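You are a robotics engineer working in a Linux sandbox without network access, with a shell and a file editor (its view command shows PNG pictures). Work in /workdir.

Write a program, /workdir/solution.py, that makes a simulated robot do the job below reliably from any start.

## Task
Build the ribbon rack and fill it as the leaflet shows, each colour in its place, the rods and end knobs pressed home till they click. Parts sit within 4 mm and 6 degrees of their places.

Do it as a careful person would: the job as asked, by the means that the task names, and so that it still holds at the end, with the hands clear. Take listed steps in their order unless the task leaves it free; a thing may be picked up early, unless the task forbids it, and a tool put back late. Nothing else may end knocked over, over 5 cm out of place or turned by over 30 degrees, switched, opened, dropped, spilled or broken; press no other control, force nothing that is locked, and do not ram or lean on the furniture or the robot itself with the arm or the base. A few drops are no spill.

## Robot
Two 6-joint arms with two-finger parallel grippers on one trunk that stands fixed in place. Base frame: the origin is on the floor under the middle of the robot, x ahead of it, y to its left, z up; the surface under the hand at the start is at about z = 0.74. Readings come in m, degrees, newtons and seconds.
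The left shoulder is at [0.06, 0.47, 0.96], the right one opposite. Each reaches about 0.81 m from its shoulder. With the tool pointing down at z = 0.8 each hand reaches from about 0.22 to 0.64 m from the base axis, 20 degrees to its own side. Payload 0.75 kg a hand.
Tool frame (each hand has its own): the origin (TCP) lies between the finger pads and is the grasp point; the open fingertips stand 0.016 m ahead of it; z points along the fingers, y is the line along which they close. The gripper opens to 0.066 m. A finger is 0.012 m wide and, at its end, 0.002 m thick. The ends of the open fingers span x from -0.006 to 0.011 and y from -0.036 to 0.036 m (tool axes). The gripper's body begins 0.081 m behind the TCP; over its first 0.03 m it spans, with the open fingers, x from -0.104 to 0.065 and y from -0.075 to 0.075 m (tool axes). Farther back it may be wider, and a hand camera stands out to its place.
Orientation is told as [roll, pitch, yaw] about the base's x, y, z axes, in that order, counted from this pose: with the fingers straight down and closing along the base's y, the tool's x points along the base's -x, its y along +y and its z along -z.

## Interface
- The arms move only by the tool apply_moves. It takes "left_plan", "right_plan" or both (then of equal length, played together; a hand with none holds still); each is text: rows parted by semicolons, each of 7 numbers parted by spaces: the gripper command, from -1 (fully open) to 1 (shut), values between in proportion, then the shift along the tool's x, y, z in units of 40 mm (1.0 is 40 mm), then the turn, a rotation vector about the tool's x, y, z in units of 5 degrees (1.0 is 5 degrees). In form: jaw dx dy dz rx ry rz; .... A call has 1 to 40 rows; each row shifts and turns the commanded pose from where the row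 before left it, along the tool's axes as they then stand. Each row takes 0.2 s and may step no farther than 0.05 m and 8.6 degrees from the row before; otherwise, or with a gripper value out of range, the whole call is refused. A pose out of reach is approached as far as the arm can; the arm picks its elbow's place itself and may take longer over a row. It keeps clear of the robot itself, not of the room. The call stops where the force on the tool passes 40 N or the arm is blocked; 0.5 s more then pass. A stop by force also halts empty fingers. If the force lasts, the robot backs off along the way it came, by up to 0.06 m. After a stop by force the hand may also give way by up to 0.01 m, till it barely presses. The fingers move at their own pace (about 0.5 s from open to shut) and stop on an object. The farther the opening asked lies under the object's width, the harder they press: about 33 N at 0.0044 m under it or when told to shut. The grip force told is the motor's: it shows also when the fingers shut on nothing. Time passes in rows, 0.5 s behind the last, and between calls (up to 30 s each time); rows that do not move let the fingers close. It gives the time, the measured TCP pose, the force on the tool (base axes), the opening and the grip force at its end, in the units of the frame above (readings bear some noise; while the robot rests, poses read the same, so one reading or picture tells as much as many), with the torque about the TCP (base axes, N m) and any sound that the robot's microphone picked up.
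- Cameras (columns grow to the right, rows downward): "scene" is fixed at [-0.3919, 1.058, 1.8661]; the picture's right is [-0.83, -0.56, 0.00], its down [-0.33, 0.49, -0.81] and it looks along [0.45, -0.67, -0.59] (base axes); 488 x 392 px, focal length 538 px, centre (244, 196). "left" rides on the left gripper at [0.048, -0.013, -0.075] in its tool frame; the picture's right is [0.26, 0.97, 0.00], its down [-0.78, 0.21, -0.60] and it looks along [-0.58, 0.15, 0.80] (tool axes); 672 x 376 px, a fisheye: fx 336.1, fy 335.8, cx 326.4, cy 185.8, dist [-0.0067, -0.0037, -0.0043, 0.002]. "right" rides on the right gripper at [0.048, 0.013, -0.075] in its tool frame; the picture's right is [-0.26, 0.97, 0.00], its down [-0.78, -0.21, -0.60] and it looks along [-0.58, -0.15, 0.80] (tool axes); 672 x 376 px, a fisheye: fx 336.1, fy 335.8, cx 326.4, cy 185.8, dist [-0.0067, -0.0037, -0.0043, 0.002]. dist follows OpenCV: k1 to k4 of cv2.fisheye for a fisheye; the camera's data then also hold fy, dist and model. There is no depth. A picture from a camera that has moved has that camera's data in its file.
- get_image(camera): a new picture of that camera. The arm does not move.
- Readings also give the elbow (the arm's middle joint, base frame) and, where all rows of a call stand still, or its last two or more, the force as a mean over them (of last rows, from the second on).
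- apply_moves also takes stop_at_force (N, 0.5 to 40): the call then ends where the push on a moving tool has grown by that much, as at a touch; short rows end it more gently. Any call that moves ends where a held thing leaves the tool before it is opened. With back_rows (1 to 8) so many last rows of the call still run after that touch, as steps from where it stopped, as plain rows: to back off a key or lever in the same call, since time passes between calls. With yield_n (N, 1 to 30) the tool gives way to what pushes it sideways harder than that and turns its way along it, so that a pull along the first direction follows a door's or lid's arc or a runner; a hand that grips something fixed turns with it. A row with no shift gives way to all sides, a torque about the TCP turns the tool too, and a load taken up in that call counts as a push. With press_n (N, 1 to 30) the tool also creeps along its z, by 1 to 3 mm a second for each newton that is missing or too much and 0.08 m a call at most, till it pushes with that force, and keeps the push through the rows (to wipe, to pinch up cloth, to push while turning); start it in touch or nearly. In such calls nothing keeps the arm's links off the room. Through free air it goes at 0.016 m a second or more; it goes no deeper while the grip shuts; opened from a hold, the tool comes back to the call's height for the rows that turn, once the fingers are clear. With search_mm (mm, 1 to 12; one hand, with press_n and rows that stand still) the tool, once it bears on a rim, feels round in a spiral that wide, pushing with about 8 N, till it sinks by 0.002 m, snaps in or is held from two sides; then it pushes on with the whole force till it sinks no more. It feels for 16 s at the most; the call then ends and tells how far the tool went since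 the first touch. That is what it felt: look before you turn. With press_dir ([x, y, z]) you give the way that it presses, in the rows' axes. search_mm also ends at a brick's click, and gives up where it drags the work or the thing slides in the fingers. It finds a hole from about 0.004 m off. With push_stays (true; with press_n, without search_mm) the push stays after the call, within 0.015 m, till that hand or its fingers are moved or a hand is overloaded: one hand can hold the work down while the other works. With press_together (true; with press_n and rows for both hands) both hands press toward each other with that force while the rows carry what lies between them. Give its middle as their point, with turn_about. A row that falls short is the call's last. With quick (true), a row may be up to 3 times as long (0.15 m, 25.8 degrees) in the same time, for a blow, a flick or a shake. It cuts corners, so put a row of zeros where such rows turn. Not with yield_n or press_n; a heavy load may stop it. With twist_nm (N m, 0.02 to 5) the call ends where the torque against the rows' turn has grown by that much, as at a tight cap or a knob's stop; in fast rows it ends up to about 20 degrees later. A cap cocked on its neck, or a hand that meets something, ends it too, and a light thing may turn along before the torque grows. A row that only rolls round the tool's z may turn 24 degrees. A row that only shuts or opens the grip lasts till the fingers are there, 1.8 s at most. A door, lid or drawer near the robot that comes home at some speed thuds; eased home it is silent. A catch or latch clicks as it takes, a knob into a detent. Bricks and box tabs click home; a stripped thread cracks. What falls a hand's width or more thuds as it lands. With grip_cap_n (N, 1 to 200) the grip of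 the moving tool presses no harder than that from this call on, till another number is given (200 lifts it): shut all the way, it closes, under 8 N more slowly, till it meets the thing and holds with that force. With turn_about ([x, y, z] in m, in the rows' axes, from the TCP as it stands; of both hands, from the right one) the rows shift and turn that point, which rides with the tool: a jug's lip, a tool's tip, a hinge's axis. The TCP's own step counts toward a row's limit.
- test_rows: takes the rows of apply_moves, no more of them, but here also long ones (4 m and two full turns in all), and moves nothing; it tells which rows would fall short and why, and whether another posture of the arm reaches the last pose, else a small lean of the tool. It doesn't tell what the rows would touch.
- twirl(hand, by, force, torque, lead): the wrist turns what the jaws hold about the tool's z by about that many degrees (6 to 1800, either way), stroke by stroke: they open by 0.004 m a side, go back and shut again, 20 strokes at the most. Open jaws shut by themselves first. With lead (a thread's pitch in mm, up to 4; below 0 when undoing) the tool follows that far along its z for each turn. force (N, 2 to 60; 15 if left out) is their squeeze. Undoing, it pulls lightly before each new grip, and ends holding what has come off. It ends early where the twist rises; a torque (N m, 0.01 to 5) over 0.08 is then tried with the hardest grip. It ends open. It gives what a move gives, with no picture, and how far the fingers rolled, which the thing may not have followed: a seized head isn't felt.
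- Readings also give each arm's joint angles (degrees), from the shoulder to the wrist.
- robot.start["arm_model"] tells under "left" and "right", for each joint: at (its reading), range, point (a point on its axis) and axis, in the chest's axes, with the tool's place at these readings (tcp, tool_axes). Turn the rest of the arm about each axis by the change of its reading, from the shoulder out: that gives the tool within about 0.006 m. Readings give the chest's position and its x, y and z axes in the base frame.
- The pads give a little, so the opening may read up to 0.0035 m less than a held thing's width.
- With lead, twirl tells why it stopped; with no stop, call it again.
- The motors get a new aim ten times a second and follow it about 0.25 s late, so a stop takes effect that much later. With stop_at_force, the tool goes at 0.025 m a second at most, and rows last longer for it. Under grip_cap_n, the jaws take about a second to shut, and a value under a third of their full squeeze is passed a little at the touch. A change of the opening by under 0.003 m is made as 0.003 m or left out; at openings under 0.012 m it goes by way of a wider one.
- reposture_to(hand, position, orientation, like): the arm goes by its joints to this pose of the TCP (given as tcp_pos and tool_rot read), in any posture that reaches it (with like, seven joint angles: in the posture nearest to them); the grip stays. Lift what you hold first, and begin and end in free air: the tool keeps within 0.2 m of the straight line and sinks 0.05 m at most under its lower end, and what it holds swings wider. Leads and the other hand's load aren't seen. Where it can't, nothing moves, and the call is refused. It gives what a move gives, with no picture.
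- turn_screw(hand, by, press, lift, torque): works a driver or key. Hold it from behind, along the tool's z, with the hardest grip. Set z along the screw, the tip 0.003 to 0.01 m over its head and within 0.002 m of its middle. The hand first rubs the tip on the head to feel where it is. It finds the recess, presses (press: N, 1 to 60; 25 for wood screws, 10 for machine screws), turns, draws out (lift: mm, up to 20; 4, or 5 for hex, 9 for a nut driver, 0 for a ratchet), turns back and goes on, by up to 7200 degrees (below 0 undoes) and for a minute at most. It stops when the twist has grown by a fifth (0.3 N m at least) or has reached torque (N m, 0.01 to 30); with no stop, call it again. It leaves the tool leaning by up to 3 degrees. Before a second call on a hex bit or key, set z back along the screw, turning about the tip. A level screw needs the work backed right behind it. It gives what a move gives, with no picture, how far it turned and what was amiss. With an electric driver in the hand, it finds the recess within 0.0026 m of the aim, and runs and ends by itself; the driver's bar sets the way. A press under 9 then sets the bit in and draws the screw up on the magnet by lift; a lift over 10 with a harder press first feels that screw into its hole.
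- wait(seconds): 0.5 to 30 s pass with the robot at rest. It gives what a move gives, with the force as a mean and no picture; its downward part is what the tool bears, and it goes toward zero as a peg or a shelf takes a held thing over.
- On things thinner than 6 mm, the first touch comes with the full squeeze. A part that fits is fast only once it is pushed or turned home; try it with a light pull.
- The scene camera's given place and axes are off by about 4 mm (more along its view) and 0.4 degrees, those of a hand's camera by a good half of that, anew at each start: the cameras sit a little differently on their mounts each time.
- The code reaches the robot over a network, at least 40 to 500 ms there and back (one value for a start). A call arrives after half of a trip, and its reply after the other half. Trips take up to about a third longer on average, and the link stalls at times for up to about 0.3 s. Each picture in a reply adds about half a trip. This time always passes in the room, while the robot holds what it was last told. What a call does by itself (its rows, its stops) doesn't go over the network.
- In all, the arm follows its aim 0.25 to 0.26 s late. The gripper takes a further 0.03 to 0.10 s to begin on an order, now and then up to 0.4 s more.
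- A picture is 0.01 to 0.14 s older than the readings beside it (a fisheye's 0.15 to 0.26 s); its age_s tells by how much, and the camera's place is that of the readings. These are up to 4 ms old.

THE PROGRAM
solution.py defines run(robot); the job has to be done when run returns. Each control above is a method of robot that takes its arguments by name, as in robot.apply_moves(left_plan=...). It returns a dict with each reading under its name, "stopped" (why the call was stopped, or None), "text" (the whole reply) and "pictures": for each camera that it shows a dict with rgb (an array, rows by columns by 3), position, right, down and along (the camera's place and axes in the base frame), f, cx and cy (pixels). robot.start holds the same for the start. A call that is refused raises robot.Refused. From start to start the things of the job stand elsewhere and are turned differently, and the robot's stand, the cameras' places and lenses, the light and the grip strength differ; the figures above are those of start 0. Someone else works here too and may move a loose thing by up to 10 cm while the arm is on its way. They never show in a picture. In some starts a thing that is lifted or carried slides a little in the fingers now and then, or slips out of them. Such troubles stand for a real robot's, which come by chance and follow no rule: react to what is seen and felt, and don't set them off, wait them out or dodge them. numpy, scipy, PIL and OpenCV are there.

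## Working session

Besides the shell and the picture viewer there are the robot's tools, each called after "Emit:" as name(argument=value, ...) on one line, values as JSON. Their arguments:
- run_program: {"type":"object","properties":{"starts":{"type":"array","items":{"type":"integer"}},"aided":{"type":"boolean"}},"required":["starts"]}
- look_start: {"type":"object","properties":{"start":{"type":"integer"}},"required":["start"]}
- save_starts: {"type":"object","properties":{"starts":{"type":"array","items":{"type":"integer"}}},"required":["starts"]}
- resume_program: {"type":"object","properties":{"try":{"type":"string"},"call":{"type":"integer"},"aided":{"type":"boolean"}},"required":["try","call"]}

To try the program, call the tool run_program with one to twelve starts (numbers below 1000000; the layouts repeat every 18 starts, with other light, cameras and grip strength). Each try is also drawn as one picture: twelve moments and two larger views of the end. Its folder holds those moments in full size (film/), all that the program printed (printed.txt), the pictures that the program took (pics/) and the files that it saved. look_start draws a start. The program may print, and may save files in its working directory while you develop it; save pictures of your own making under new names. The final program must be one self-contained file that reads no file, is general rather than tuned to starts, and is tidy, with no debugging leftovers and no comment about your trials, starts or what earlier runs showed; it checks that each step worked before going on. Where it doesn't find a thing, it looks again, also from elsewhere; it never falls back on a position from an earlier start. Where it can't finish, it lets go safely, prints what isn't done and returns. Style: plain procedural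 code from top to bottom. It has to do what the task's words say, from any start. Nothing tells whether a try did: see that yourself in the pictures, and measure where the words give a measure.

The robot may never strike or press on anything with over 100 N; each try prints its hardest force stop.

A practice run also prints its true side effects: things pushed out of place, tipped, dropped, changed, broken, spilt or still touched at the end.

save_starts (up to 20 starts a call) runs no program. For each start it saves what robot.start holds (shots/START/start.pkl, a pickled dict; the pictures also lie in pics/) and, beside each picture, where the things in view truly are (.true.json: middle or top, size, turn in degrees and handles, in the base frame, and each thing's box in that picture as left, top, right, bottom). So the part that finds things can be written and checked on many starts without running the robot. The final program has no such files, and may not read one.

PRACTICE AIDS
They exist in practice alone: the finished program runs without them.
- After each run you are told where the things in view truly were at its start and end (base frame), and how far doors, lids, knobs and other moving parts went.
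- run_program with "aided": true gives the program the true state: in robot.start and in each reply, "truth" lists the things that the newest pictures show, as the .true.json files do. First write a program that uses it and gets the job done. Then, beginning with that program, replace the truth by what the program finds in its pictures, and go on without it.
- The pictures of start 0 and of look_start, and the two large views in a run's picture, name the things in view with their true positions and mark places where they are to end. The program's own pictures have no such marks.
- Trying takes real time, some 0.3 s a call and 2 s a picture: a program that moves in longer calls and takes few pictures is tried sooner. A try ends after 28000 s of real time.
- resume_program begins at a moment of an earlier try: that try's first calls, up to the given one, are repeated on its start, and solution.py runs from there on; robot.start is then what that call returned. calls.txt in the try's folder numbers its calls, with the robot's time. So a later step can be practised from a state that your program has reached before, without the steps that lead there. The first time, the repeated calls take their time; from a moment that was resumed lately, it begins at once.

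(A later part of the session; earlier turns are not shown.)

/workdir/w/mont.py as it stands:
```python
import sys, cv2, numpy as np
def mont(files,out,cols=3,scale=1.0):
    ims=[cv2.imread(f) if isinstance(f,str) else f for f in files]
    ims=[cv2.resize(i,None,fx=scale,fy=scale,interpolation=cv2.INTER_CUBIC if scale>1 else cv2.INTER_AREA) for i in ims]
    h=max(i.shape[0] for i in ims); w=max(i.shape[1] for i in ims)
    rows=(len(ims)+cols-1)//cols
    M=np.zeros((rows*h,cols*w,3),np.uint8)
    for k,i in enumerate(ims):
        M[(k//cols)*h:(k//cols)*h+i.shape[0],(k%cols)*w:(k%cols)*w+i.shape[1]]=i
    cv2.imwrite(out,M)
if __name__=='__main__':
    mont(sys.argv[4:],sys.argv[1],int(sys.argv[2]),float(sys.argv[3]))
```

View /workdir/w/a.png

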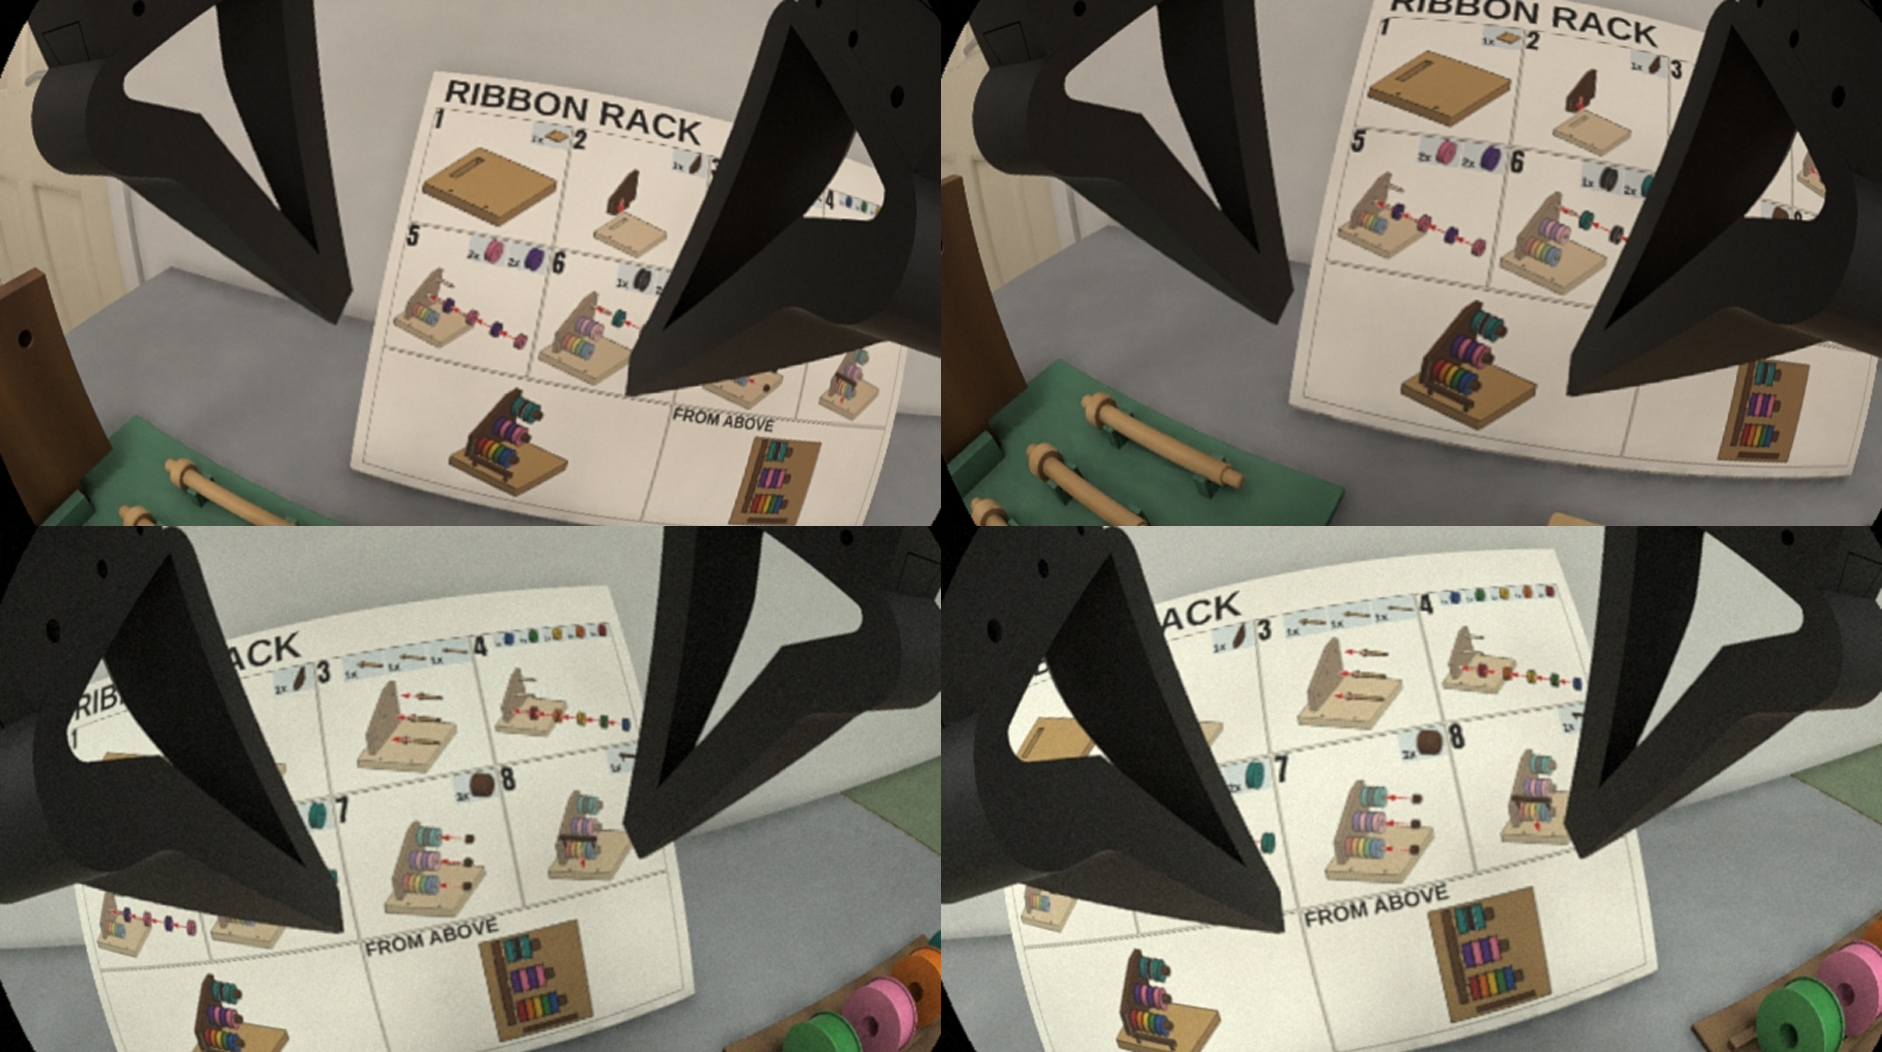

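View /workdir/runs/003_start0/film.png

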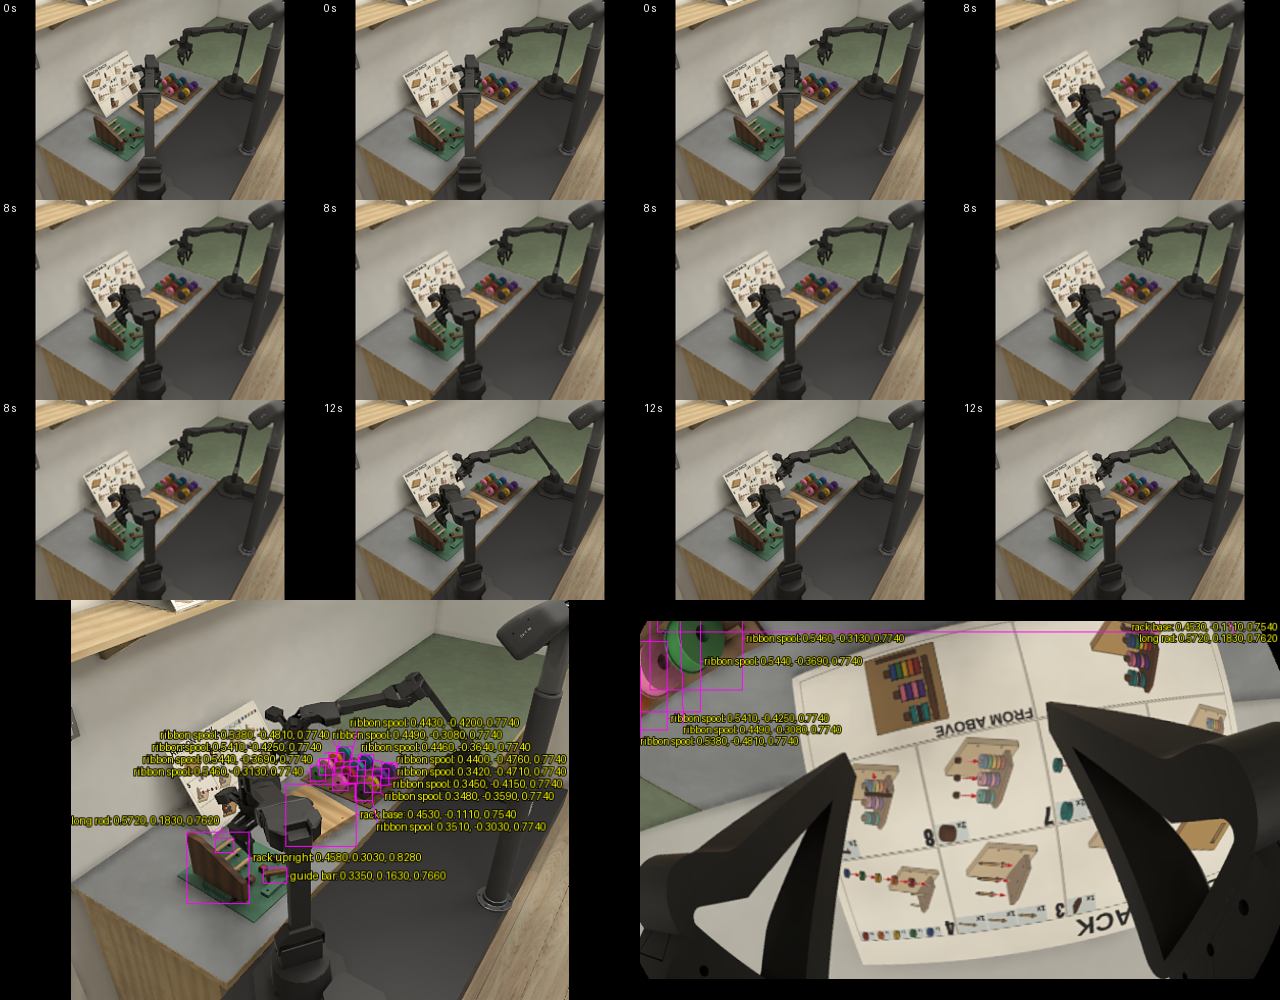

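```bash
cd /workdir
python3 - <<'E'
import pickle, numpy as np
np.set_printoptions(precision=4,suppress=True,linewidth=150)
for s in [0,1,2,5,17]:
    d=pickle.load(open(f'/workdir/shots/{s}/start.pkl','rb'))
    for h in ['left','right']:
        m=d['arm_model'][h]; P=np.array(m['point']);A=np.array(m['axis'])
        u=P[3]-P[1]; f=P[5]-P[3]; t=np.array(m['tcp'])-P[5]
        el=lambda v: np.degrees(np.arctan2(v[2],np.hypot(v[0],v[1])))
        print(s,h,m['at'],'len',np.linalg.norm(u).round(4),np.linalg.norm(f).round(4),np.linalg.norm(t).round(4),'elev',(el(u)+m['at'][1]).round(2),(el(f)+m['at'][1]+m['at'][3]).round(2),'az',np.degrees(np.arctan2(u[1],u[0])).round(2), np.array(d[h+'_tcp_pos'])-np.array(m['tcp']))
        p=d['pictures'][h]; T=np.array(m['tool_axes'])
        print('    cam',T@(p['position']-np.array(d[h+'_tcp_pos'])),T@p['right'],T@p['down'],T@p['along'],p['f'],p['cx'],p['dist'])
E
```

```text
0 left [55.68, 35.37, 0.0, 47.46, -0.03, 98.03, 55.56] len 0.3059 0.3 0.1997 elev 78.78 89.99 az -55.67 [ 0.     -0.0001  0.9599]
    cam [ 0.0474 -0.013  -0.0737] [0.2564 0.9665 0.0004] [-0.7756  0.2059 -0.5967] [-0.5768  0.1525  0.8025] 336.1 326.4 [-0.0067 -0.0037 -0.0043  0.002 ]
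0 right [14.42, -2.69, 0.0, 105.99, -0.06, 77.31, 14.28] len 0.3059 0.3 0.1997 elev 78.77 89.98 az 14.4 [-0.0002  0.      0.9599]
    cam [ 0.0476  0.0119 -0.0755] [-0.2553  0.9669  0.0002] [-0.7757 -0.2047 -0.5971] [-0.5773 -0.1525  0.8022] 336.1 326.4 [-0.0067 -0.0037 -0.0043  0.002 ]
1 left [61.07, 22.04, 0.0, 56.47, -0.02, 102.25, 61.04] len 0.3059 0.3 0.1998 elev 78.76 90.01 az -61.07 [0.     0.0001 0.96  ]
    cam [ 0.0476 -0.0123 -0.0739] [0.2585 0.966  0.001 ] [-0.776   0.2082 -0.5953] [-0.5753  0.153   0.8035] 336.1 326.4 [-0.0067 -0.0037 -0.0043  0.002 ]
1 right [50.63, 9.57, 0.0, 82.87, 0.0, 88.19, 50.59] len 0.3058 0.3 0.1997 elev 78.76 89.99 az 50.64 [-0.0002  0.0002  0.96  ]
    cam [ 0.0473  0.013  -0.0755] [-0.2537  0.9673  0.0017] [-0.7771 -0.2026 -0.5958] [-0.5761 -0.1524  0.803 ] 336.1 326.4 [-0.0067 -0.0037 -0.0043  0.002 ]
2 left [44.27, 22.36, 0.0, 77.86, -0.15, 80.42, 44.2] len 0.3059 0.3 0.1997 elev 78.77 89.99 az -44.26 [-0.0001 -0.0001  0.9601]
    cam [ 0.0474 -0.0125 -0.0739] [ 0.2557  0.9667 -0.0007] [-0.7752  0.2047 -0.5977] [-0.5777  0.1535  0.8017] 336.1 326.4 [-0.0067 -0.0037 -0.0043  0.002 ]
2 right [38.77, -0.22, 0.0, 86.52, -0.07, 94.33, 38.64] len 0.3058 0.3 0.1997 elev 78.77 90.01 az 38.81 [ 0.     -0.0001  0.9601]
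    cam [ 0.0472  0.0129 -0.0751] [-0.2565  0.9666 -0.0011] [-0.775  -0.2063 -0.5973] [-0.5775 -0.1523  0.802 ] 336.1 326.4 [-0.0067 -0.0037 -0.0043  0.002 ]
5 left [53.54, 24.82, 0.0, 62.25, -0.01, 93.7, 53.46] len 0.3059 0.3 0.1997 elev 78.76 89.99 az -53.54 [0.0001 0.     0.9598]
    cam [ 0.0479 -0.0127 -0.0738] [0.2562 0.9666 0.0015] [-0.7753  0.2065 -0.597 ] [-0.5773  0.1518  0.8022] 336.1 326.4 [-0.0067 -0.0037 -0.0043  0.002 ]
5 right [59.64, 8.31, 0.0, 74.24, 0.0, 98.08, 59.54] len 0.3058 0.3 0.1997 elev 78.76 90.0 az 59.65 [ 0.0001 -0.0001  0.9601]
    cam [ 0.0483  0.0123 -0.0753] [-0.2558  0.9667  0.0013] [-0.7754 -0.2044 -0.5974] [-0.5773 -0.154   0.8019] 336.1 326.4 [-0.0067 -0.0037 -0.0043  0.002 ]
17 left [65.32, 43.92, 0.0, 41.54, 0.03, 95.56, 65.1] len 0.3059 0.3 0.1997 elev 78.77 89.99 az -65.32 [ 0.0001 -0.0002  0.9603]
    cam [ 0.0479 -0.0124 -0.0737] [0.2558 0.9667 0.0005] [-0.7762  0.2057 -0.596 ] [-0.5765  0.1521  0.8029] 336.1 326.4 [-0.0067 -0.0037 -0.0043  0.002 ]
17 right [13.84, -6.63, 0.0, 112.38, -0.15, 74.83, 13.68] len 0.3059 0.2999 0.1998 elev 78.77 90.0 az 13.92 [0.   0.   0.96]
    cam [ 0.0477  0.0132 -0.0754] [-0.2564  0.9666  0.0008] [-0.7759 -0.2053 -0.5966] [-0.5765 -0.1535  0.8026] 336.1 326.4 [-0.0067 -0.0037 -0.0043  0.002 ]
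```

```bash
cd /workdir; cat > w/kin.py <<'E'
import numpy as np
from scipy.spatial.transform import Rotation as Rot
R0=np.diag([-1.,1,-1])
def rpy2R(r): return Rot.from_euler('xyz',r,degrees=True).as_matrix()@R0
def R2rpy(R): return Rot.from_matrix(R@R0).as_euler('xyz',degrees=True)
def rx(a): c,s=np.cos(np.radians(a)),np.sin(np.radians(a)); return np.array([[1,0,0],[0,c,-s],[0,s,c]])
def ry(a): c,s=np.cos(np.radians(a)),np.sin(np.radians(a)); return np.array([[c,0,s],[0,1,0],[-s,0,c]])
def rz(a): c,s=np.cos(np.radians(a)),np.sin(np.radians(a)); return np.array([[c,-s,0],[s,c,0],[0,0,1]])
SG={'left':-1,'right':1}
FIX=np.array([[0,0,1.],[0,1,0],[-1,0,0]])
L1,L2,L3=0.3059,0.3,0.1997
def shoulder(h): return np.array([0.06,-0.47*SG[h],0.96])
def fk(h,q):
    s=SG[h]; A=rz(s*q[0]); el=shoulder(h)+A@ry(q[1]-78.77)@[L1,0,0]
    B=A@ry(q[1]+q[2]-90); w=el+B@[L2,0,0]
    R=B@rx(s*q[3])@ry(q[4])@rx(s*q[5])@FIX
    return w+R[:,2]*L3,R
def ik(h,p,R):
    s=SG[h]; w=np.array(p)-R[:,2]*L3-shoulder(h)
    az=np.degrees(np.arctan2(w[1],w[0])); d=np.linalg.norm(w)
    if d>L1+L2-1e-4: return None
    e=np.degrees(np.arcsin(w[2]/d))
    a=np.degrees(np.arccos((L1*L1+d*d-L2*L2)/(2*L1*d))); b=np.degrees(np.arccos((L2*L2+d*d-L1*L1)/(2*L2*d)))
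    q2=78.77-(e+a); q4=90-q2-(e-b)
    M=(rz(az)@ry(q2+q4-90)).T@R@FIX.T
    q6=np.degrees(np.arccos(np.clip(M[0,0],-1,1)))
    q5=np.degrees(np.arctan2(M[1,0],-M[2,0])); q7=np.degrees(np.arctan2(M[0,1],M[0,2]))
    return np.array([s*az,q2,q4,s*q5,q6,s*q7])
def q6of(r,h): q=r[h+'_joint angles']; return np.array([q[0],q[1],q[3],q[4],q[5],q[6]])
def jac(h,q):
    p,R=fk(h,q); J=np.zeros((6,6))
    for i in range(6):
        d=np.zeros(6); d[i]=0.01; p2,R2=fk(h,q+d)
        J[:3,i]=(p2-p)/np.radians(0.01); J[3:,i]=Rot.from_matrix(R2@R.T).as_rotvec()/np.radians(0.01)
    return J
E
cat > w/dev.py <<'E'
import pickle, time
class Dev:
    def __init__(s,robot):
        s.robot=robot; s.log=[]; s.r=robot.start
        s.cmd={h:(np.array(s.r[h+'_tcp_pos']),rpy2R(s.r[h+'_tool_rot'])) for h in('left','right')}
        s.jaw={'left':-1,'right':-1}
        s.log.append(('start',{},s.strip(s.r),dict(s.cmd)))
    def strip(s,r):
        return r
    def call(s,name,tag='',**kw):
        r=getattr(s.robot,name)(**kw)
        s.log.append((name+':'+tag,kw,r,dict(s.cmd)))
        if name!='get_image': s.r=r
        return r
    def rows(s,h,p,R,step=0.03,n=None):
        p0,Ra=s.cmd[h]; p=np.array(p,float)
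        rv=Rot.from_matrix(Ra.T@R).as_rotvec()
        n=n or int(max(1,np.ceil(np.linalg.norm(p-p0)/step),np.ceil(np.degrees(np.linalg.norm(rv))/7)))
        rows=[];Rc=Ra
        for i in range(n):
            d=Rc.T@(p-p0)/n
            rows.append([s.jaw[h],*(d/0.04),*(np.degrees(rv)/n/5)])
            Rc=Rc@Rot.from_rotvec(rv/n).as_matrix()
        s.cmd[h]=(p,R)
        return rows
    def send(s,h,rows,tag='',**kw):
        r=s.call('apply_moves',tag,**{h+'_plan':';'.join(' '.join('%.5f'%v for v in row) for row in rows)},**kw)
        p,R=s.cmd[h]
        print(tag,h,'cmd',p.round(4),R2rpy(R).round(1),'got',r[h+'_tcp_pos'],r[h+'_tool_rot'],'F',r[h+'_wrist_force'],'gap',r[h+'_finger_gap'],r[h+'_grip_force'],r['stopped'],r['clock'],r.get('sound',''))
        return r
    def move(s,h,p,R,jaw=None,step=0.03,still=0,tag='',**kw):
        if jaw is not None: s.jaw[h]=jaw
        q=ik(h,p,R)
        if q is None or q[1]>69: print('UNREACHABLE',h,p); return None
        rows=s.rows(h,p,R,step)+[[s.jaw[h],0,0,0,0,0,0]]*still
        return s.send(h,rows,tag,**kw)
    def snap(s,c,tag=''):
        return s.call('get_image',tag,camera=c)
    def save(s):
        pickle.dump(s.log,open('log.pkl','wb'))
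E
python3 - <<'E'
import sys,pickle; sys.path.insert(0,'/workdir/w')
from kin import *
np.set_printoptions(precision=4,suppress=True,linewidth=150)
for s in [0,1,2]:
    d=pickle.load(open(f'/workdir/shots/{s}/start.pkl','rb'))
    for h in ['left','right']:
        q=np.array(d['arm_model'][h]['at'])[[0,1,3,4,5,6]]; p,R=fk(h,q); print(p-d[h+'_tcp_pos'],R2rpy(R)-d[h+'_tool_rot'],ik(h,p,R)-q)
p,R=fk('left',np.array([52.2, 44.7, 40.1, -23.3, 77.1, 53.9])); print(p,R2rpy(R),ik('left',p,R))
E
cat > w/e2.py <<'E'
def run(robot):
    D=Dev(robot)
    def view(h,p,rpy,tag):
        if D.move(h,p,rpy2R(rpy),still=2,tag=tag): D.snap(h,tag)
    try:
        D.move('right',[0.3,-0.45,1.05],rpy2R([0,0,0]))
        view('left',[0.33,0.2,1.0],[0,0,0],'mat high')
        view('left',[0.42,0.18,0.98],[0,10,0],'mat high2')
        view('left',[0.42,0.13,0.98],[0,0,60],'up1')
        view('left',[0.45,0.14,0.90],[0,-20,90],'up2')
        view('left',[0.45,0.15,0.84],[0,-35,90],'up3')
        view('left',[0.50,0.20,0.86],[0,-35,90],'up4')
        view('left',[0.40,0.20,0.85],[0,-35,90],'up5')
        view('left',[0.40,0.15,0.83],[0,0,60],'knob')
        view('left',[0.40,0.17,0.81],[0,0,0],'knob')
        view('left',[0.47,0.19,0.81],[0,10,0],'rods')
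        view('left',[0.52,0.19,0.81],[0,10,0],'rods')
        view('left',[0.52,0.19,0.80],[0,-20,0],'rods')
        view('left',[0.33,0.19,0.83],[0,10,0],'bar')
        view('left',[0.31,0.19,0.81],[0,-30,0],'bar')
        view('left',[0.33,0.12,0.82],[0,-15,60],'bar')
        view('left',[0.38,0.17,0.84],[0,0,-50],'knob back')
        view('left',[0.38,0.05,0.90],[0,0,-50],'base')
        view('left',[0.40,0.03,0.82],[0,0,-50],'slot')
        view('left',[0.40,0.02,0.82],[0,-10,0],'slot')
        view('left',[0.35,0.0,0.81],[0,-10,0],'slot')
        view('left',[0.35,0.0,1.0],[0,-10,0],'base')
        D.move('left',[0.3,0.3,1.05],rpy2R([0,0,0]))
        view('right',[0.36,-0.42,1.0],[0,10,0],'tray')
        view('right',[0.36,-0.42,0.88],[0,0,0],'tray')
        view('right',[0.33,-0.35,0.84],[0,0,0],'tray')
        view('right',[0.35,-0.27,0.84],[0,-20,-80],'tray')
        view('right',[0.36,-0.2,0.84],[0,-20,60],'base')
        view('right',[0.36,-0.15,0.95],[0,0,45],'base')
        view('right',[0.36,-0.1,1.0],[0,0,0],'base')
        view('right',[0.33,-0.1,0.82],[0,0,0],'holes')
        # friction: small steps
        p0=np.array([0.45,-0.1,0.90]); R=rpy2R([0,-15,0])
        D.move('right',p0,R,still=2)
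        for ax in range(3):
            for v in [2,4,6,8,10,14,12,10,8,6,4,2,0,-2,-4,-8,-4,0]:
                d=np.zeros(3); d[ax]=v*0.0015
                D.move('right',p0+d,R,still=2,tag='fr')
        for j in [-0.5,0,0.5,1]:
            D.move('right',p0,R,jaw=j,still=4); D.snap('right','jaw')
    finally: D.save()
E
cat w/kin.py w/dev.py w/e2.py > solution.py
```

```text
[0.     0.     0.0001] [ 0.0261  0.0618 -0.0131] [ 0.  0. -0.  0.  0.  0.]
[ 0.0001 -0.      0.0002] [-0.0071  0.0768  0.0524] [-0.  0. -0. -0.  0. -0.]
[-0.     -0.0001  0.0001] [-0.0255  0.0508 -0.0238] [ 0. -0. -0. -0.  0. -0.]
[ 0.0001 -0.0001  0.0001] [ 0.0132 -0.      0.0383] [ 0. -0.  0.  0. -0.  0.]
[0.0001 0.     0.    ] [-0.048   0.0559 -0.0941] [ 0. -0.  0. -0.  0.  0.]
[-0.0001  0.0001 -0.0001] [-0.048   0.0485  0.0233] [ 0. -0.  0. -0.  0.  0.]
[0.4964 0.033  0.9845] [ -0.2813 -29.3832   0.1675] [ 52.2  44.7  40.1 -23.3  77.1  53.9]
```

Emit:
run_program(starts=[7])

```text
start 7: the program ran to its end; ended at 160 s after 123 calls; force stops 0; side effects: none; picture: runs/004_start7/film.png
truly, at the start (base frame, m): rack base middle [0.439, -0.089, 0.754], turned -92.0 degrees; rack upright middle [0.447, 0.315, 0.828], turned -3.0 degrees; ribbon spool middle [0.437, -0.386, 0.774], turned -1.0 degrees; ribbon spool middle [0.534, -0.444, 0.774], turned -1.0 degrees; ribbon spool middle [0.339, -0.384, 0.774], turned -1.0 degrees; ribbon spool middle [0.536, -0.332, 0.774], turned -1.0 degrees; ribbon spool middle [0.435, -0.498, 0.774], turned -1.0 degrees; ribbon spool middle [0.338, -0.44, 0.774], turned -1.0 degrees; ribbon spool middle [0.535, -0.388, 0.774], turned -1.0 degrees; ribbon spool middle [0.337, -0.496, 0.774], turned -1.0 degrees; ribbon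 spool middle [0.438, -0.33, 0.774], turned -1.0 degrees; ribbon spool middle [0.533, -0.5, 0.774], turned -1.0 degrees; ribbon spool middle [0.34, -0.328, 0.774], turned -1.0 degrees; ribbon spool middle [0.436, -0.442, 0.774], turned -1.0 degrees; guide bar middle [0.329, 0.202, 0.768], turned -93.0 degrees; long rod middle [0.56, 0.195, 0.762], turned -3.0 degrees
truly, at the end (base frame, m): rack base middle [0.439, -0.089, 0.754], turned -92.0 degrees; rack upright middle [0.447, 0.315, 0.828], turned -3.0 degrees; ribbon spool middle [0.437, -0.386, 0.774], turned -1.0 degrees; ribbon spool middle [0.534, -0.444, 0.774], turned -1.0 degrees; ribbon spool middle [0.339, -0.384, 0.774], turned -1.0 degrees; ribbon spool middle [0.536, -0.332, 0.774], turned -1.0 degrees; ribbon spool middle [0.435, -0.498, 0.774], turned -1.0 degrees; ribbon spool middle [0.338, -0.44, 0.774], turned -1.0 degrees; ribbon spool middle [0.535, -0.388, 0.774], turned -1.0 degrees; ribbon spool middle [0.337, -0.496, 0.774], turned -1.0 degrees; ribbon spool middle [0.438, -0.33, 0.774], turned -1.0 degrees; ribbon spool middle [0.533, -0.5, 0.774], turned -1.0 degrees; ribbon spool middle [0.34, -0.328, 0.774], turned -1.0 degrees; ribbon spool middle [0.436, -0.442, 0.774], turned -1.0 degrees; guide bar middle [0.329, 0.202, 0.768], turned -93.0 degrees; long rod middle [0.56, 0.195, 0.762], turned -3.0 degrees
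0.0 None 134.7 
fr right cmd [ 0.45  -0.1    0.921] [  0. -15.   0.] got [0.4502, -0.1029, 0.9072] [-1.6, -14.4, 0.2] F [-2.3, -2.7, -2.8] gap 0.0659 0.1 None 136.0 
fr right cmd [ 0.45  -0.1    0.918] [  0. -15.   0.] got [0.4503, -0.1027, 0.9077] [-1.6, -14.4, 0.2] F [-0.8, -1.2, -1.0] gap 0.0659 0.0 None 137.3 
fr right cmd [ 0.45  -0.1    0.915] [  0. -15.   0.] got [0.4514, -0.1008, 0.9081] [-1.1, -14.8, 0.3] F [2.7, 3.2, 0.8] gap 0.0659 0.1 None 138.6 
fr right cmd [ 0.45  -0.1    0.912] [  0. -15.   0.] got [0.4519, -0.0999, 0.9079] [-0.9, -15.0, 0.3] F [3.1, 2.5, 1.1] gap 0.0659 0.1 None 139.8 
fr right cmd [ 0.45  -0.1    0.909] [  0. -15.   0.] got [0.4522, -0.0998, 0.9068] [-0.7, -15.1, 0.3] F [2.6, 3.6, 1.9] gap 0.0659 0.1 None 141.1 
fr right cmd [ 0.45  -0.1    0.906] [  0. -15.   0.] got [0.451, -0.1004, 0.9032] [-0.8, -15.0, 0.3] F [3.3, 3.1, 1.3] gap 0.0659 0.1 None 142.4 
fr right cmd [ 0.45  -0.1    0.903] [  0. -15.   0.] got [0.4514, -0.1004, 0.9017] [-0.6, -15.1, 0.3] F [2.6, 2.3, 1.2] gap 0.0659 0.0 None 143.7 
fr right cmd [ 0.45 -0.1   0.9 ] [  0. -15.   0.] got [0.4518, -0.0995, 0.9012] [-0.4, -15.3, 0.2] F [1.5, 1.7, 2.4] gap 0.0659 0.1 None 144.9 
fr right cmd [ 0.45  -0.1    0.897] [  0. -15.   0.] got [0.4514, -0.1002, 0.8985] [-0.4, -15.3, 0.2] F [2.6, 1.8, 2.5] gap 0.0659 0.0 None 146.2 
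fr right cmd [ 0.45  -0.1    0.894] [  0. -15.   0.] got [0.4513, -0.1, 0.897] [-0.3, -15.4, 0.1] F [1.1, 2.2, 2.9] gap 0.0659 0.0 None 147.5 
fr right cmd [ 0.45  -0.1    0.888] [  0. -15.   0.] got [0.4514, -0.0996, 0.891] [-0.2, -15.4, 0.2] F [1.2, 1.8, 1.7] gap 0.0659 0.1 None 148.8 
fr right cmd [ 0.45  -0.1    0.894] [  0. -15.   0.] got [0.4508, -0.1011, 0.8908] [-0.6, -15.2, 0.2] F [-1.9, -2.0, -0.8] gap 0.0659 0.1 None 150.0 
fr right cmd [ 0.45 -0.1   0.9 ] [  0. -15.   0.] got [0.4495, -0.1029, 0.8913] [-1.2, -14.8, 0.2] F [-2.9, -3.0, -2.6] gap 0.0659 0.1 None 151.3 
 right cmd [ 0.45 -0.1   0.9 ] [  0. -15.   0.] got [0.45, -0.1022, 0.8924] [-1.1, -14.8, 0.2] F [-2.2, -3.9, -2.3] gap 0.05 0.1 None 153.2 
 right cmd [ 0.45 -0.1   0.9 ] [  0. -15.   0.] got [0.4501, -0.1019, 0.8927] [-1.1, -14.8, 0.2] F [-0.9, -1.5, -0.1] gap 0.0329 0.0 None 155.3 
 right cmd [ 0.45 -0.1   0.9 ] [  0. -15.   0.] got [0.4502, -0.1017, 0.8929] [-1.1, -14.9, 0.2] F [-0.4, -1.0, -0.9] gap 0.017 0.2 None 157.4 
 right cmd [ 0.45 -0.1   0.9 ] [  0. -15.   0.] got [0.4503, -0.1015, 0.8932] [-1.0, -14.9, 0.2] F [-0.7, -1.2, -0.6] gap 0.0 25.7 None 159.6
```

```bash
cd /workdir; ls runs/004_start7 ; cut -c1-170 runs/004_start7/printed.txt | head -36; cat > w/show.py <<'E'
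import sys,pickle,cv2,numpy as np
sys.path.insert(0,'/workdir/w')
from mont import mont
def pics(run):
    L=pickle.load(open(f'{run}/log.pkl','rb')); out=[]; last=L[0][2]
    for name,kw,r,cmd in L:
        if name.startswith('get_image'): out.append((name[10:],kw['camera'],r['pictures'][kw['camera']],last))
        else: last=r
    return out
if __name__=='__main__':
    P=pics(sys.argv[1]); cols=int(sys.argv[2]); sc=float(sys.argv[3]); ims=[]
    for i in map(int,sys.argv[4:]):
        im=np.ascontiguousarray(P[i][2]['rgb'][:,:,::-1])
        if P[i][1]!='scene': im=cv2.rotate(im,cv2.ROTATE_180)
        cv2.putText(im,f'{i} {P[i][0]}',(5,15),0,0.5,(0,255,255),1); ims.append(im)
    mont(ims,'/workdir/w/a.png',cols,sc)
E
python3 w/show.py runs/004_start7 3 1 0 1 2 3 4 5 6 7 8 9 10 11
```

```text
calls.txt
film
film.png
log.pkl
pics
printed.txt
solution.py
 right cmd [ 0.3  -0.45  1.05] [0. 0. 0.] got [0.3034, -0.448, 1.0491] [0.0, -0.1, -0.1] F [3.6, 1.4, 1.5] gap 0.0659 0.0 None 1.4 
mat high left cmd [0.33 0.2  1.  ] [0. 0. 0.] got [0.3299, 0.199, 0.9953] [0.3, 0.6, 0.0] F [4.3, -5.1, 1.1] gap 0.0659 0.0 None 3.8 
mat high2 left cmd [0.42 0.18 0.98] [ 0. 10.  0.] got [0.4181, 0.1804, 0.9832] [-0.7, 9.9, -0.1] F [-6.7, 5.3, -2.5] gap 0.0659 0.1 None 5.9 
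up1 left cmd [0.42 0.13 0.98] [ 0.  0. 60.] got [0.4185, 0.1323, 0.9844] [-0.2, 0.3, 59.9] F [-4.2, 3.3, -1.3] gap 0.0659 0.0 None 9.1 
up2 left cmd [0.45 0.14 0.9 ] [  0. -20.  90.] got [0.4498, 0.1406, 0.9043] [0.1, -19.1, 90.0] F [-7.8, 8.1, -3.0] gap 0.0659 0.0 None 11.6 
up3 left cmd [0.45 0.15 0.84] [  0. -35.  90.] got [0.4508, 0.1498, 0.8444] [0.1, -34.1, 89.8] F [-8.0, 9.6, 0.9] gap 0.0659 0.0 None 13.5 
up4 left cmd [0.5  0.2  0.86] [  0. -35.  90.] got [0.4975, 0.1973, 0.8555] [0.8, -34.5, 89.4] F [-7.9, 6.0, -0.9] gap 0.0659 0.1 None 15.5 
up5 left cmd [0.4  0.2  0.85] [  0. -35.  90.] got [0.3998, 0.2014, 0.8408] [1.2, -35.5, 89.3] F [5.2, -6.7, -2.0] gap 0.0659 0.1 None 17.6 
knob left cmd [0.4  0.15 0.83] [ 0.  0. 60.] got [0.3975, 0.1501, 0.8212] [1.0, -0.1, 60.2] F [4.4, -4.0, -2.1] gap 0.0659 0.0 None 20.4 
knob left cmd [0.4  0.17 0.81] [0. 0. 0.] got [0.3981, 0.1685, 0.8044] [0.5, 1.0, 0.1] F [3.8, -4.0, -1.6] gap 0.0659 0.0 None 23.5 
rods left cmd [0.47 0.19 0.81] [ 0. 10.  0.] got [0.4682, 0.1894, 0.8153] [-0.7, 10.0, -0.4] F [-7.3, 3.7, 0.4] gap 0.0659 0.0 None 25.6 
rods left cmd [0.52 0.19 0.81] [ 0. 10.  0.] got [0.5185, 0.189, 0.8139] [-0.6, 10.0, -0.3] F [-9.7, 4.9, -0.3] gap 0.0659 0.1 None 27.3 
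rods left cmd [0.52 0.19 0.8 ] [  0. -20.   0.] got [0.5173, 0.1917, 0.7875] [0.4, -18.7, 0.2] F [6.8, -4.2, -2.1] gap 0.0659 0.1 None 29.6 
bar left cmd [0.33 0.19 0.83] [ 0. 10.  0.] got [0.3307, 0.1898, 0.8243] [0.2, 10.3, 0.3] F [4.8, -4.4, -3.5] gap 0.0659 0.1 None 32.4 
bar left cmd [0.31 0.19 0.81] [  0. -30.   0.] got [0.3126, 0.1893, 0.8111] [-0.1, -30.0, 0.3] F [2.2, -3.5, -1.8] gap 0.0659 0.0 None 35.0 
bar left cmd [0.33 0.12 0.82] [  0. -15.  60.] got [0.3296, 0.1207, 0.8257] [-0.5, -14.7, 59.9] F [-4.4, 6.4, 1.0] gap 0.0659 0.2 None 38.2 
knob back left cmd [0.38 0.17 0.84] [  0.   0. -50.] got [0.3758, 0.1715, 0.8329] [-0.4, 1.1, -49.8] F [-2.3, 1.9, -2.1] gap 0.0659 0.0 None 42.7 
base left cmd [0.38 0.05 0.9 ] [  0.   0. -50.] got [0.3801, 0.0519, 0.9057] [-0.2, -0.3, -49.8] F [-6.1, 7.9, -1.6] gap 0.0659 0.0 None 45.0 
slot left cmd [0.4  0.03 0.82] [  0.   0. -50.] got [0.3972, 0.0301, 0.8264] [-0.1, 0.1, -49.8] F [-6.0, 7.4, 1.6] gap 0.0659 0.1 None 47.0 
slot left cmd [0.4  0.02 0.82] [  0. -10.   0.] got [0.3988, 0.0232, 0.8064] [1.2, -9.1, -0.1] F [2.3, -4.7, -2.1] gap 0.0659 0.0 None 49.9 
slot left cmd [0.35 0.   0.81] [  0. -10.   0.] got [0.3498, 0.0027, 0.7969] [1.4, -9.1, 0.0] F [4.9, -9.3, -2.5] gap 0.0659 0.1 None 51.6 
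base left cmd [0.35 0.   1.  ] [  0. -10.   0.] got [0.3505, 0.0009, 0.9938] [0.8, -9.7, 0.3] F [-3.4, 6.2, -3.2] gap 0.0659 0.0 None 54.4 
 left cmd [0.3  0.3  1.05] [0. 0. 0.] got [0.3015, 0.2978, 1.0495] [-0.2, 0.1, 0.2] F [4.6, -3.6, 1.9] gap 0.0659 0.1 None 57.5 
tray right cmd [ 0.36 -0.42  1.  ] [ 0. 10.  0.] got [0.3568, -0.4221, 1.0] [-0.1, 9.9, 0.0] F [-4.8, -2.1, -1.0] gap 0.0659 0.1 None 59.2 
tray right cmd [ 0.36 -0.42  0.88] [0. 0. 0.] got [0.3621, -0.4192, 0.8861] [0.3, -0.9, 0.0] F [0.6, -0.3, 1.9] gap 0.0659 0.0 None 61.3 
tray right cmd [ 0.33 -0.35  0.84] [0. 0. 0.] got [0.3335, -0.3502, 0.845] [0.2, -0.9, 0.0] F [0.5, -0.1, 3.1] gap 0.0659 0.1 None 63.2 
tray right cmd [ 0.35 -0.27  0.84] [  0. -20. -80.] got [0.3505, -0.2717, 0.8413] [0.4, -20.0, -79.9] F [-3.7, -4.2, 0.8] gap 0.0659 0.1 None 67.0 
base right cmd [ 0.36 -0.2   0.84] [  0. -20.  60.] got [0.3594, -0.2006, 0.8411] [-0.8, -20.1, 60.4] F [-4.7, -1.7, 0.2] gap 0.0659 0.1 None 72.3 
base right cmd [ 0.36 -0.15  0.95] [ 0.  0. 45.] got [0.3597, -0.1511, 0.95] [-0.6, -0.3, 45.2] F [-3.5, -5.5, -2.0] gap 0.0659 0.0 None 74.6 
base right cmd [ 0.36 -0.1   1.  ] [0. 0. 0.] got [0.3607, -0.1023, 0.9988] [-0.7, -0.4, 0.0] F [-4.5, -6.4, -2.2] gap 0.0659 0.1 None 77.3 
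holes right cmd [ 0.33 -0.1   0.82] [0. 0. 0.] got [0.3339, -0.1, 0.824] [-0.3, -0.7, 0.0] F [0.6, 0.7, 2.5] gap 0.0659 0.0 None 80.1 
 right cmd [ 0.45 -0.1   0.9 ] [  0. -15.   0.] got [0.4477, -0.1005, 0.8992] [-0.4, -15.3, 0.2] F [-6.3, -5.6, -0.5] gap 0.0659 0.0 None 82.4 
fr right cmd [ 0.453 -0.1    0.9  ] [  0. -15.   0.] got [0.4514, -0.1007, 0.8992] [-0.5, -15.4, 0.3] F [-5.3, -5.3, -1.8] gap 0.0659 0.1 None 83.7 
fr right cmd [ 0.456 -0.1    0.9  ] [  0. -15.   0.] got [0.4544, -0.1007, 0.8992] [-0.5, -15.4, 0.3] F [-5.2, -5.0, -0.2] gap 0.0659 0.0 None 85.0 
fr right cmd [ 0.459 -0.1    0.9  ] [  0. -15.   0.] got [0.4575, -0.1002, 0.8994] [-0.5, -15.4, 0.3] F [-6.2, -5.9, -0.5] gap 0.0659 0.1 None 86.2 
fr right cmd [ 0.462 -0.1    0.9  ] [  0. -15.   0.] got [0.4609, -0.0999, 0.8996] [-0.5, -15.4, 0.3] F [-6.1, -6.8, -0.5] gap 0.0659 0.1 None 87.5 
```

View /workdir/w/a.png

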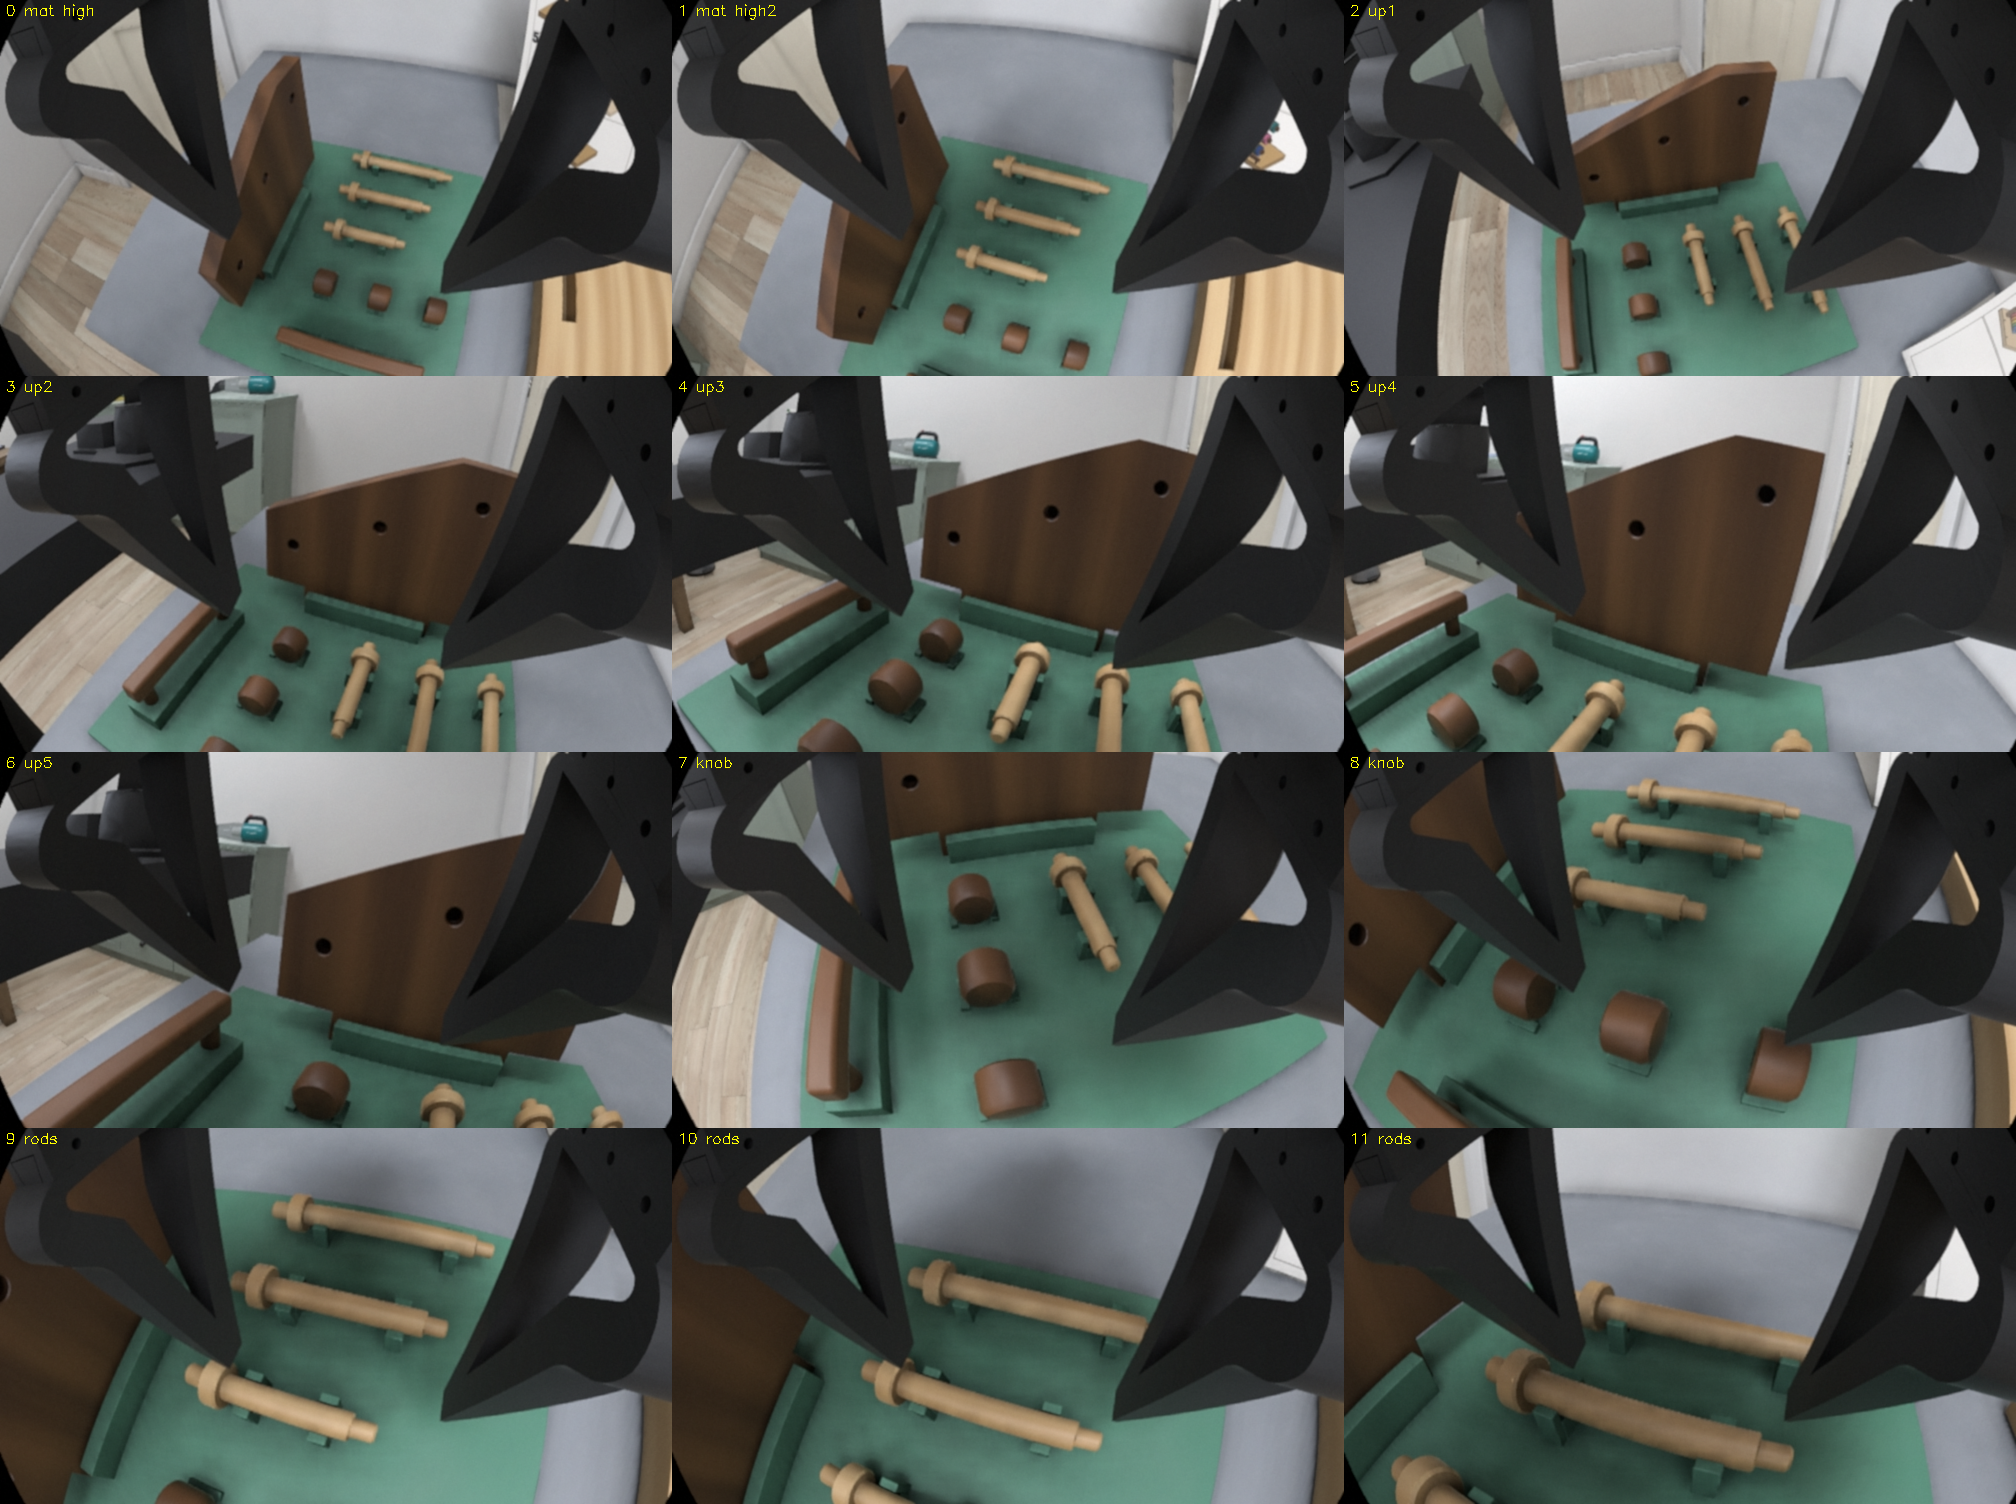

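```bash
cd /workdir; python3 w/show.py runs/004_start7 3 1 12 13 14 15 16 17 18 19 22 24 26 28 
```

```text
(no output)
```

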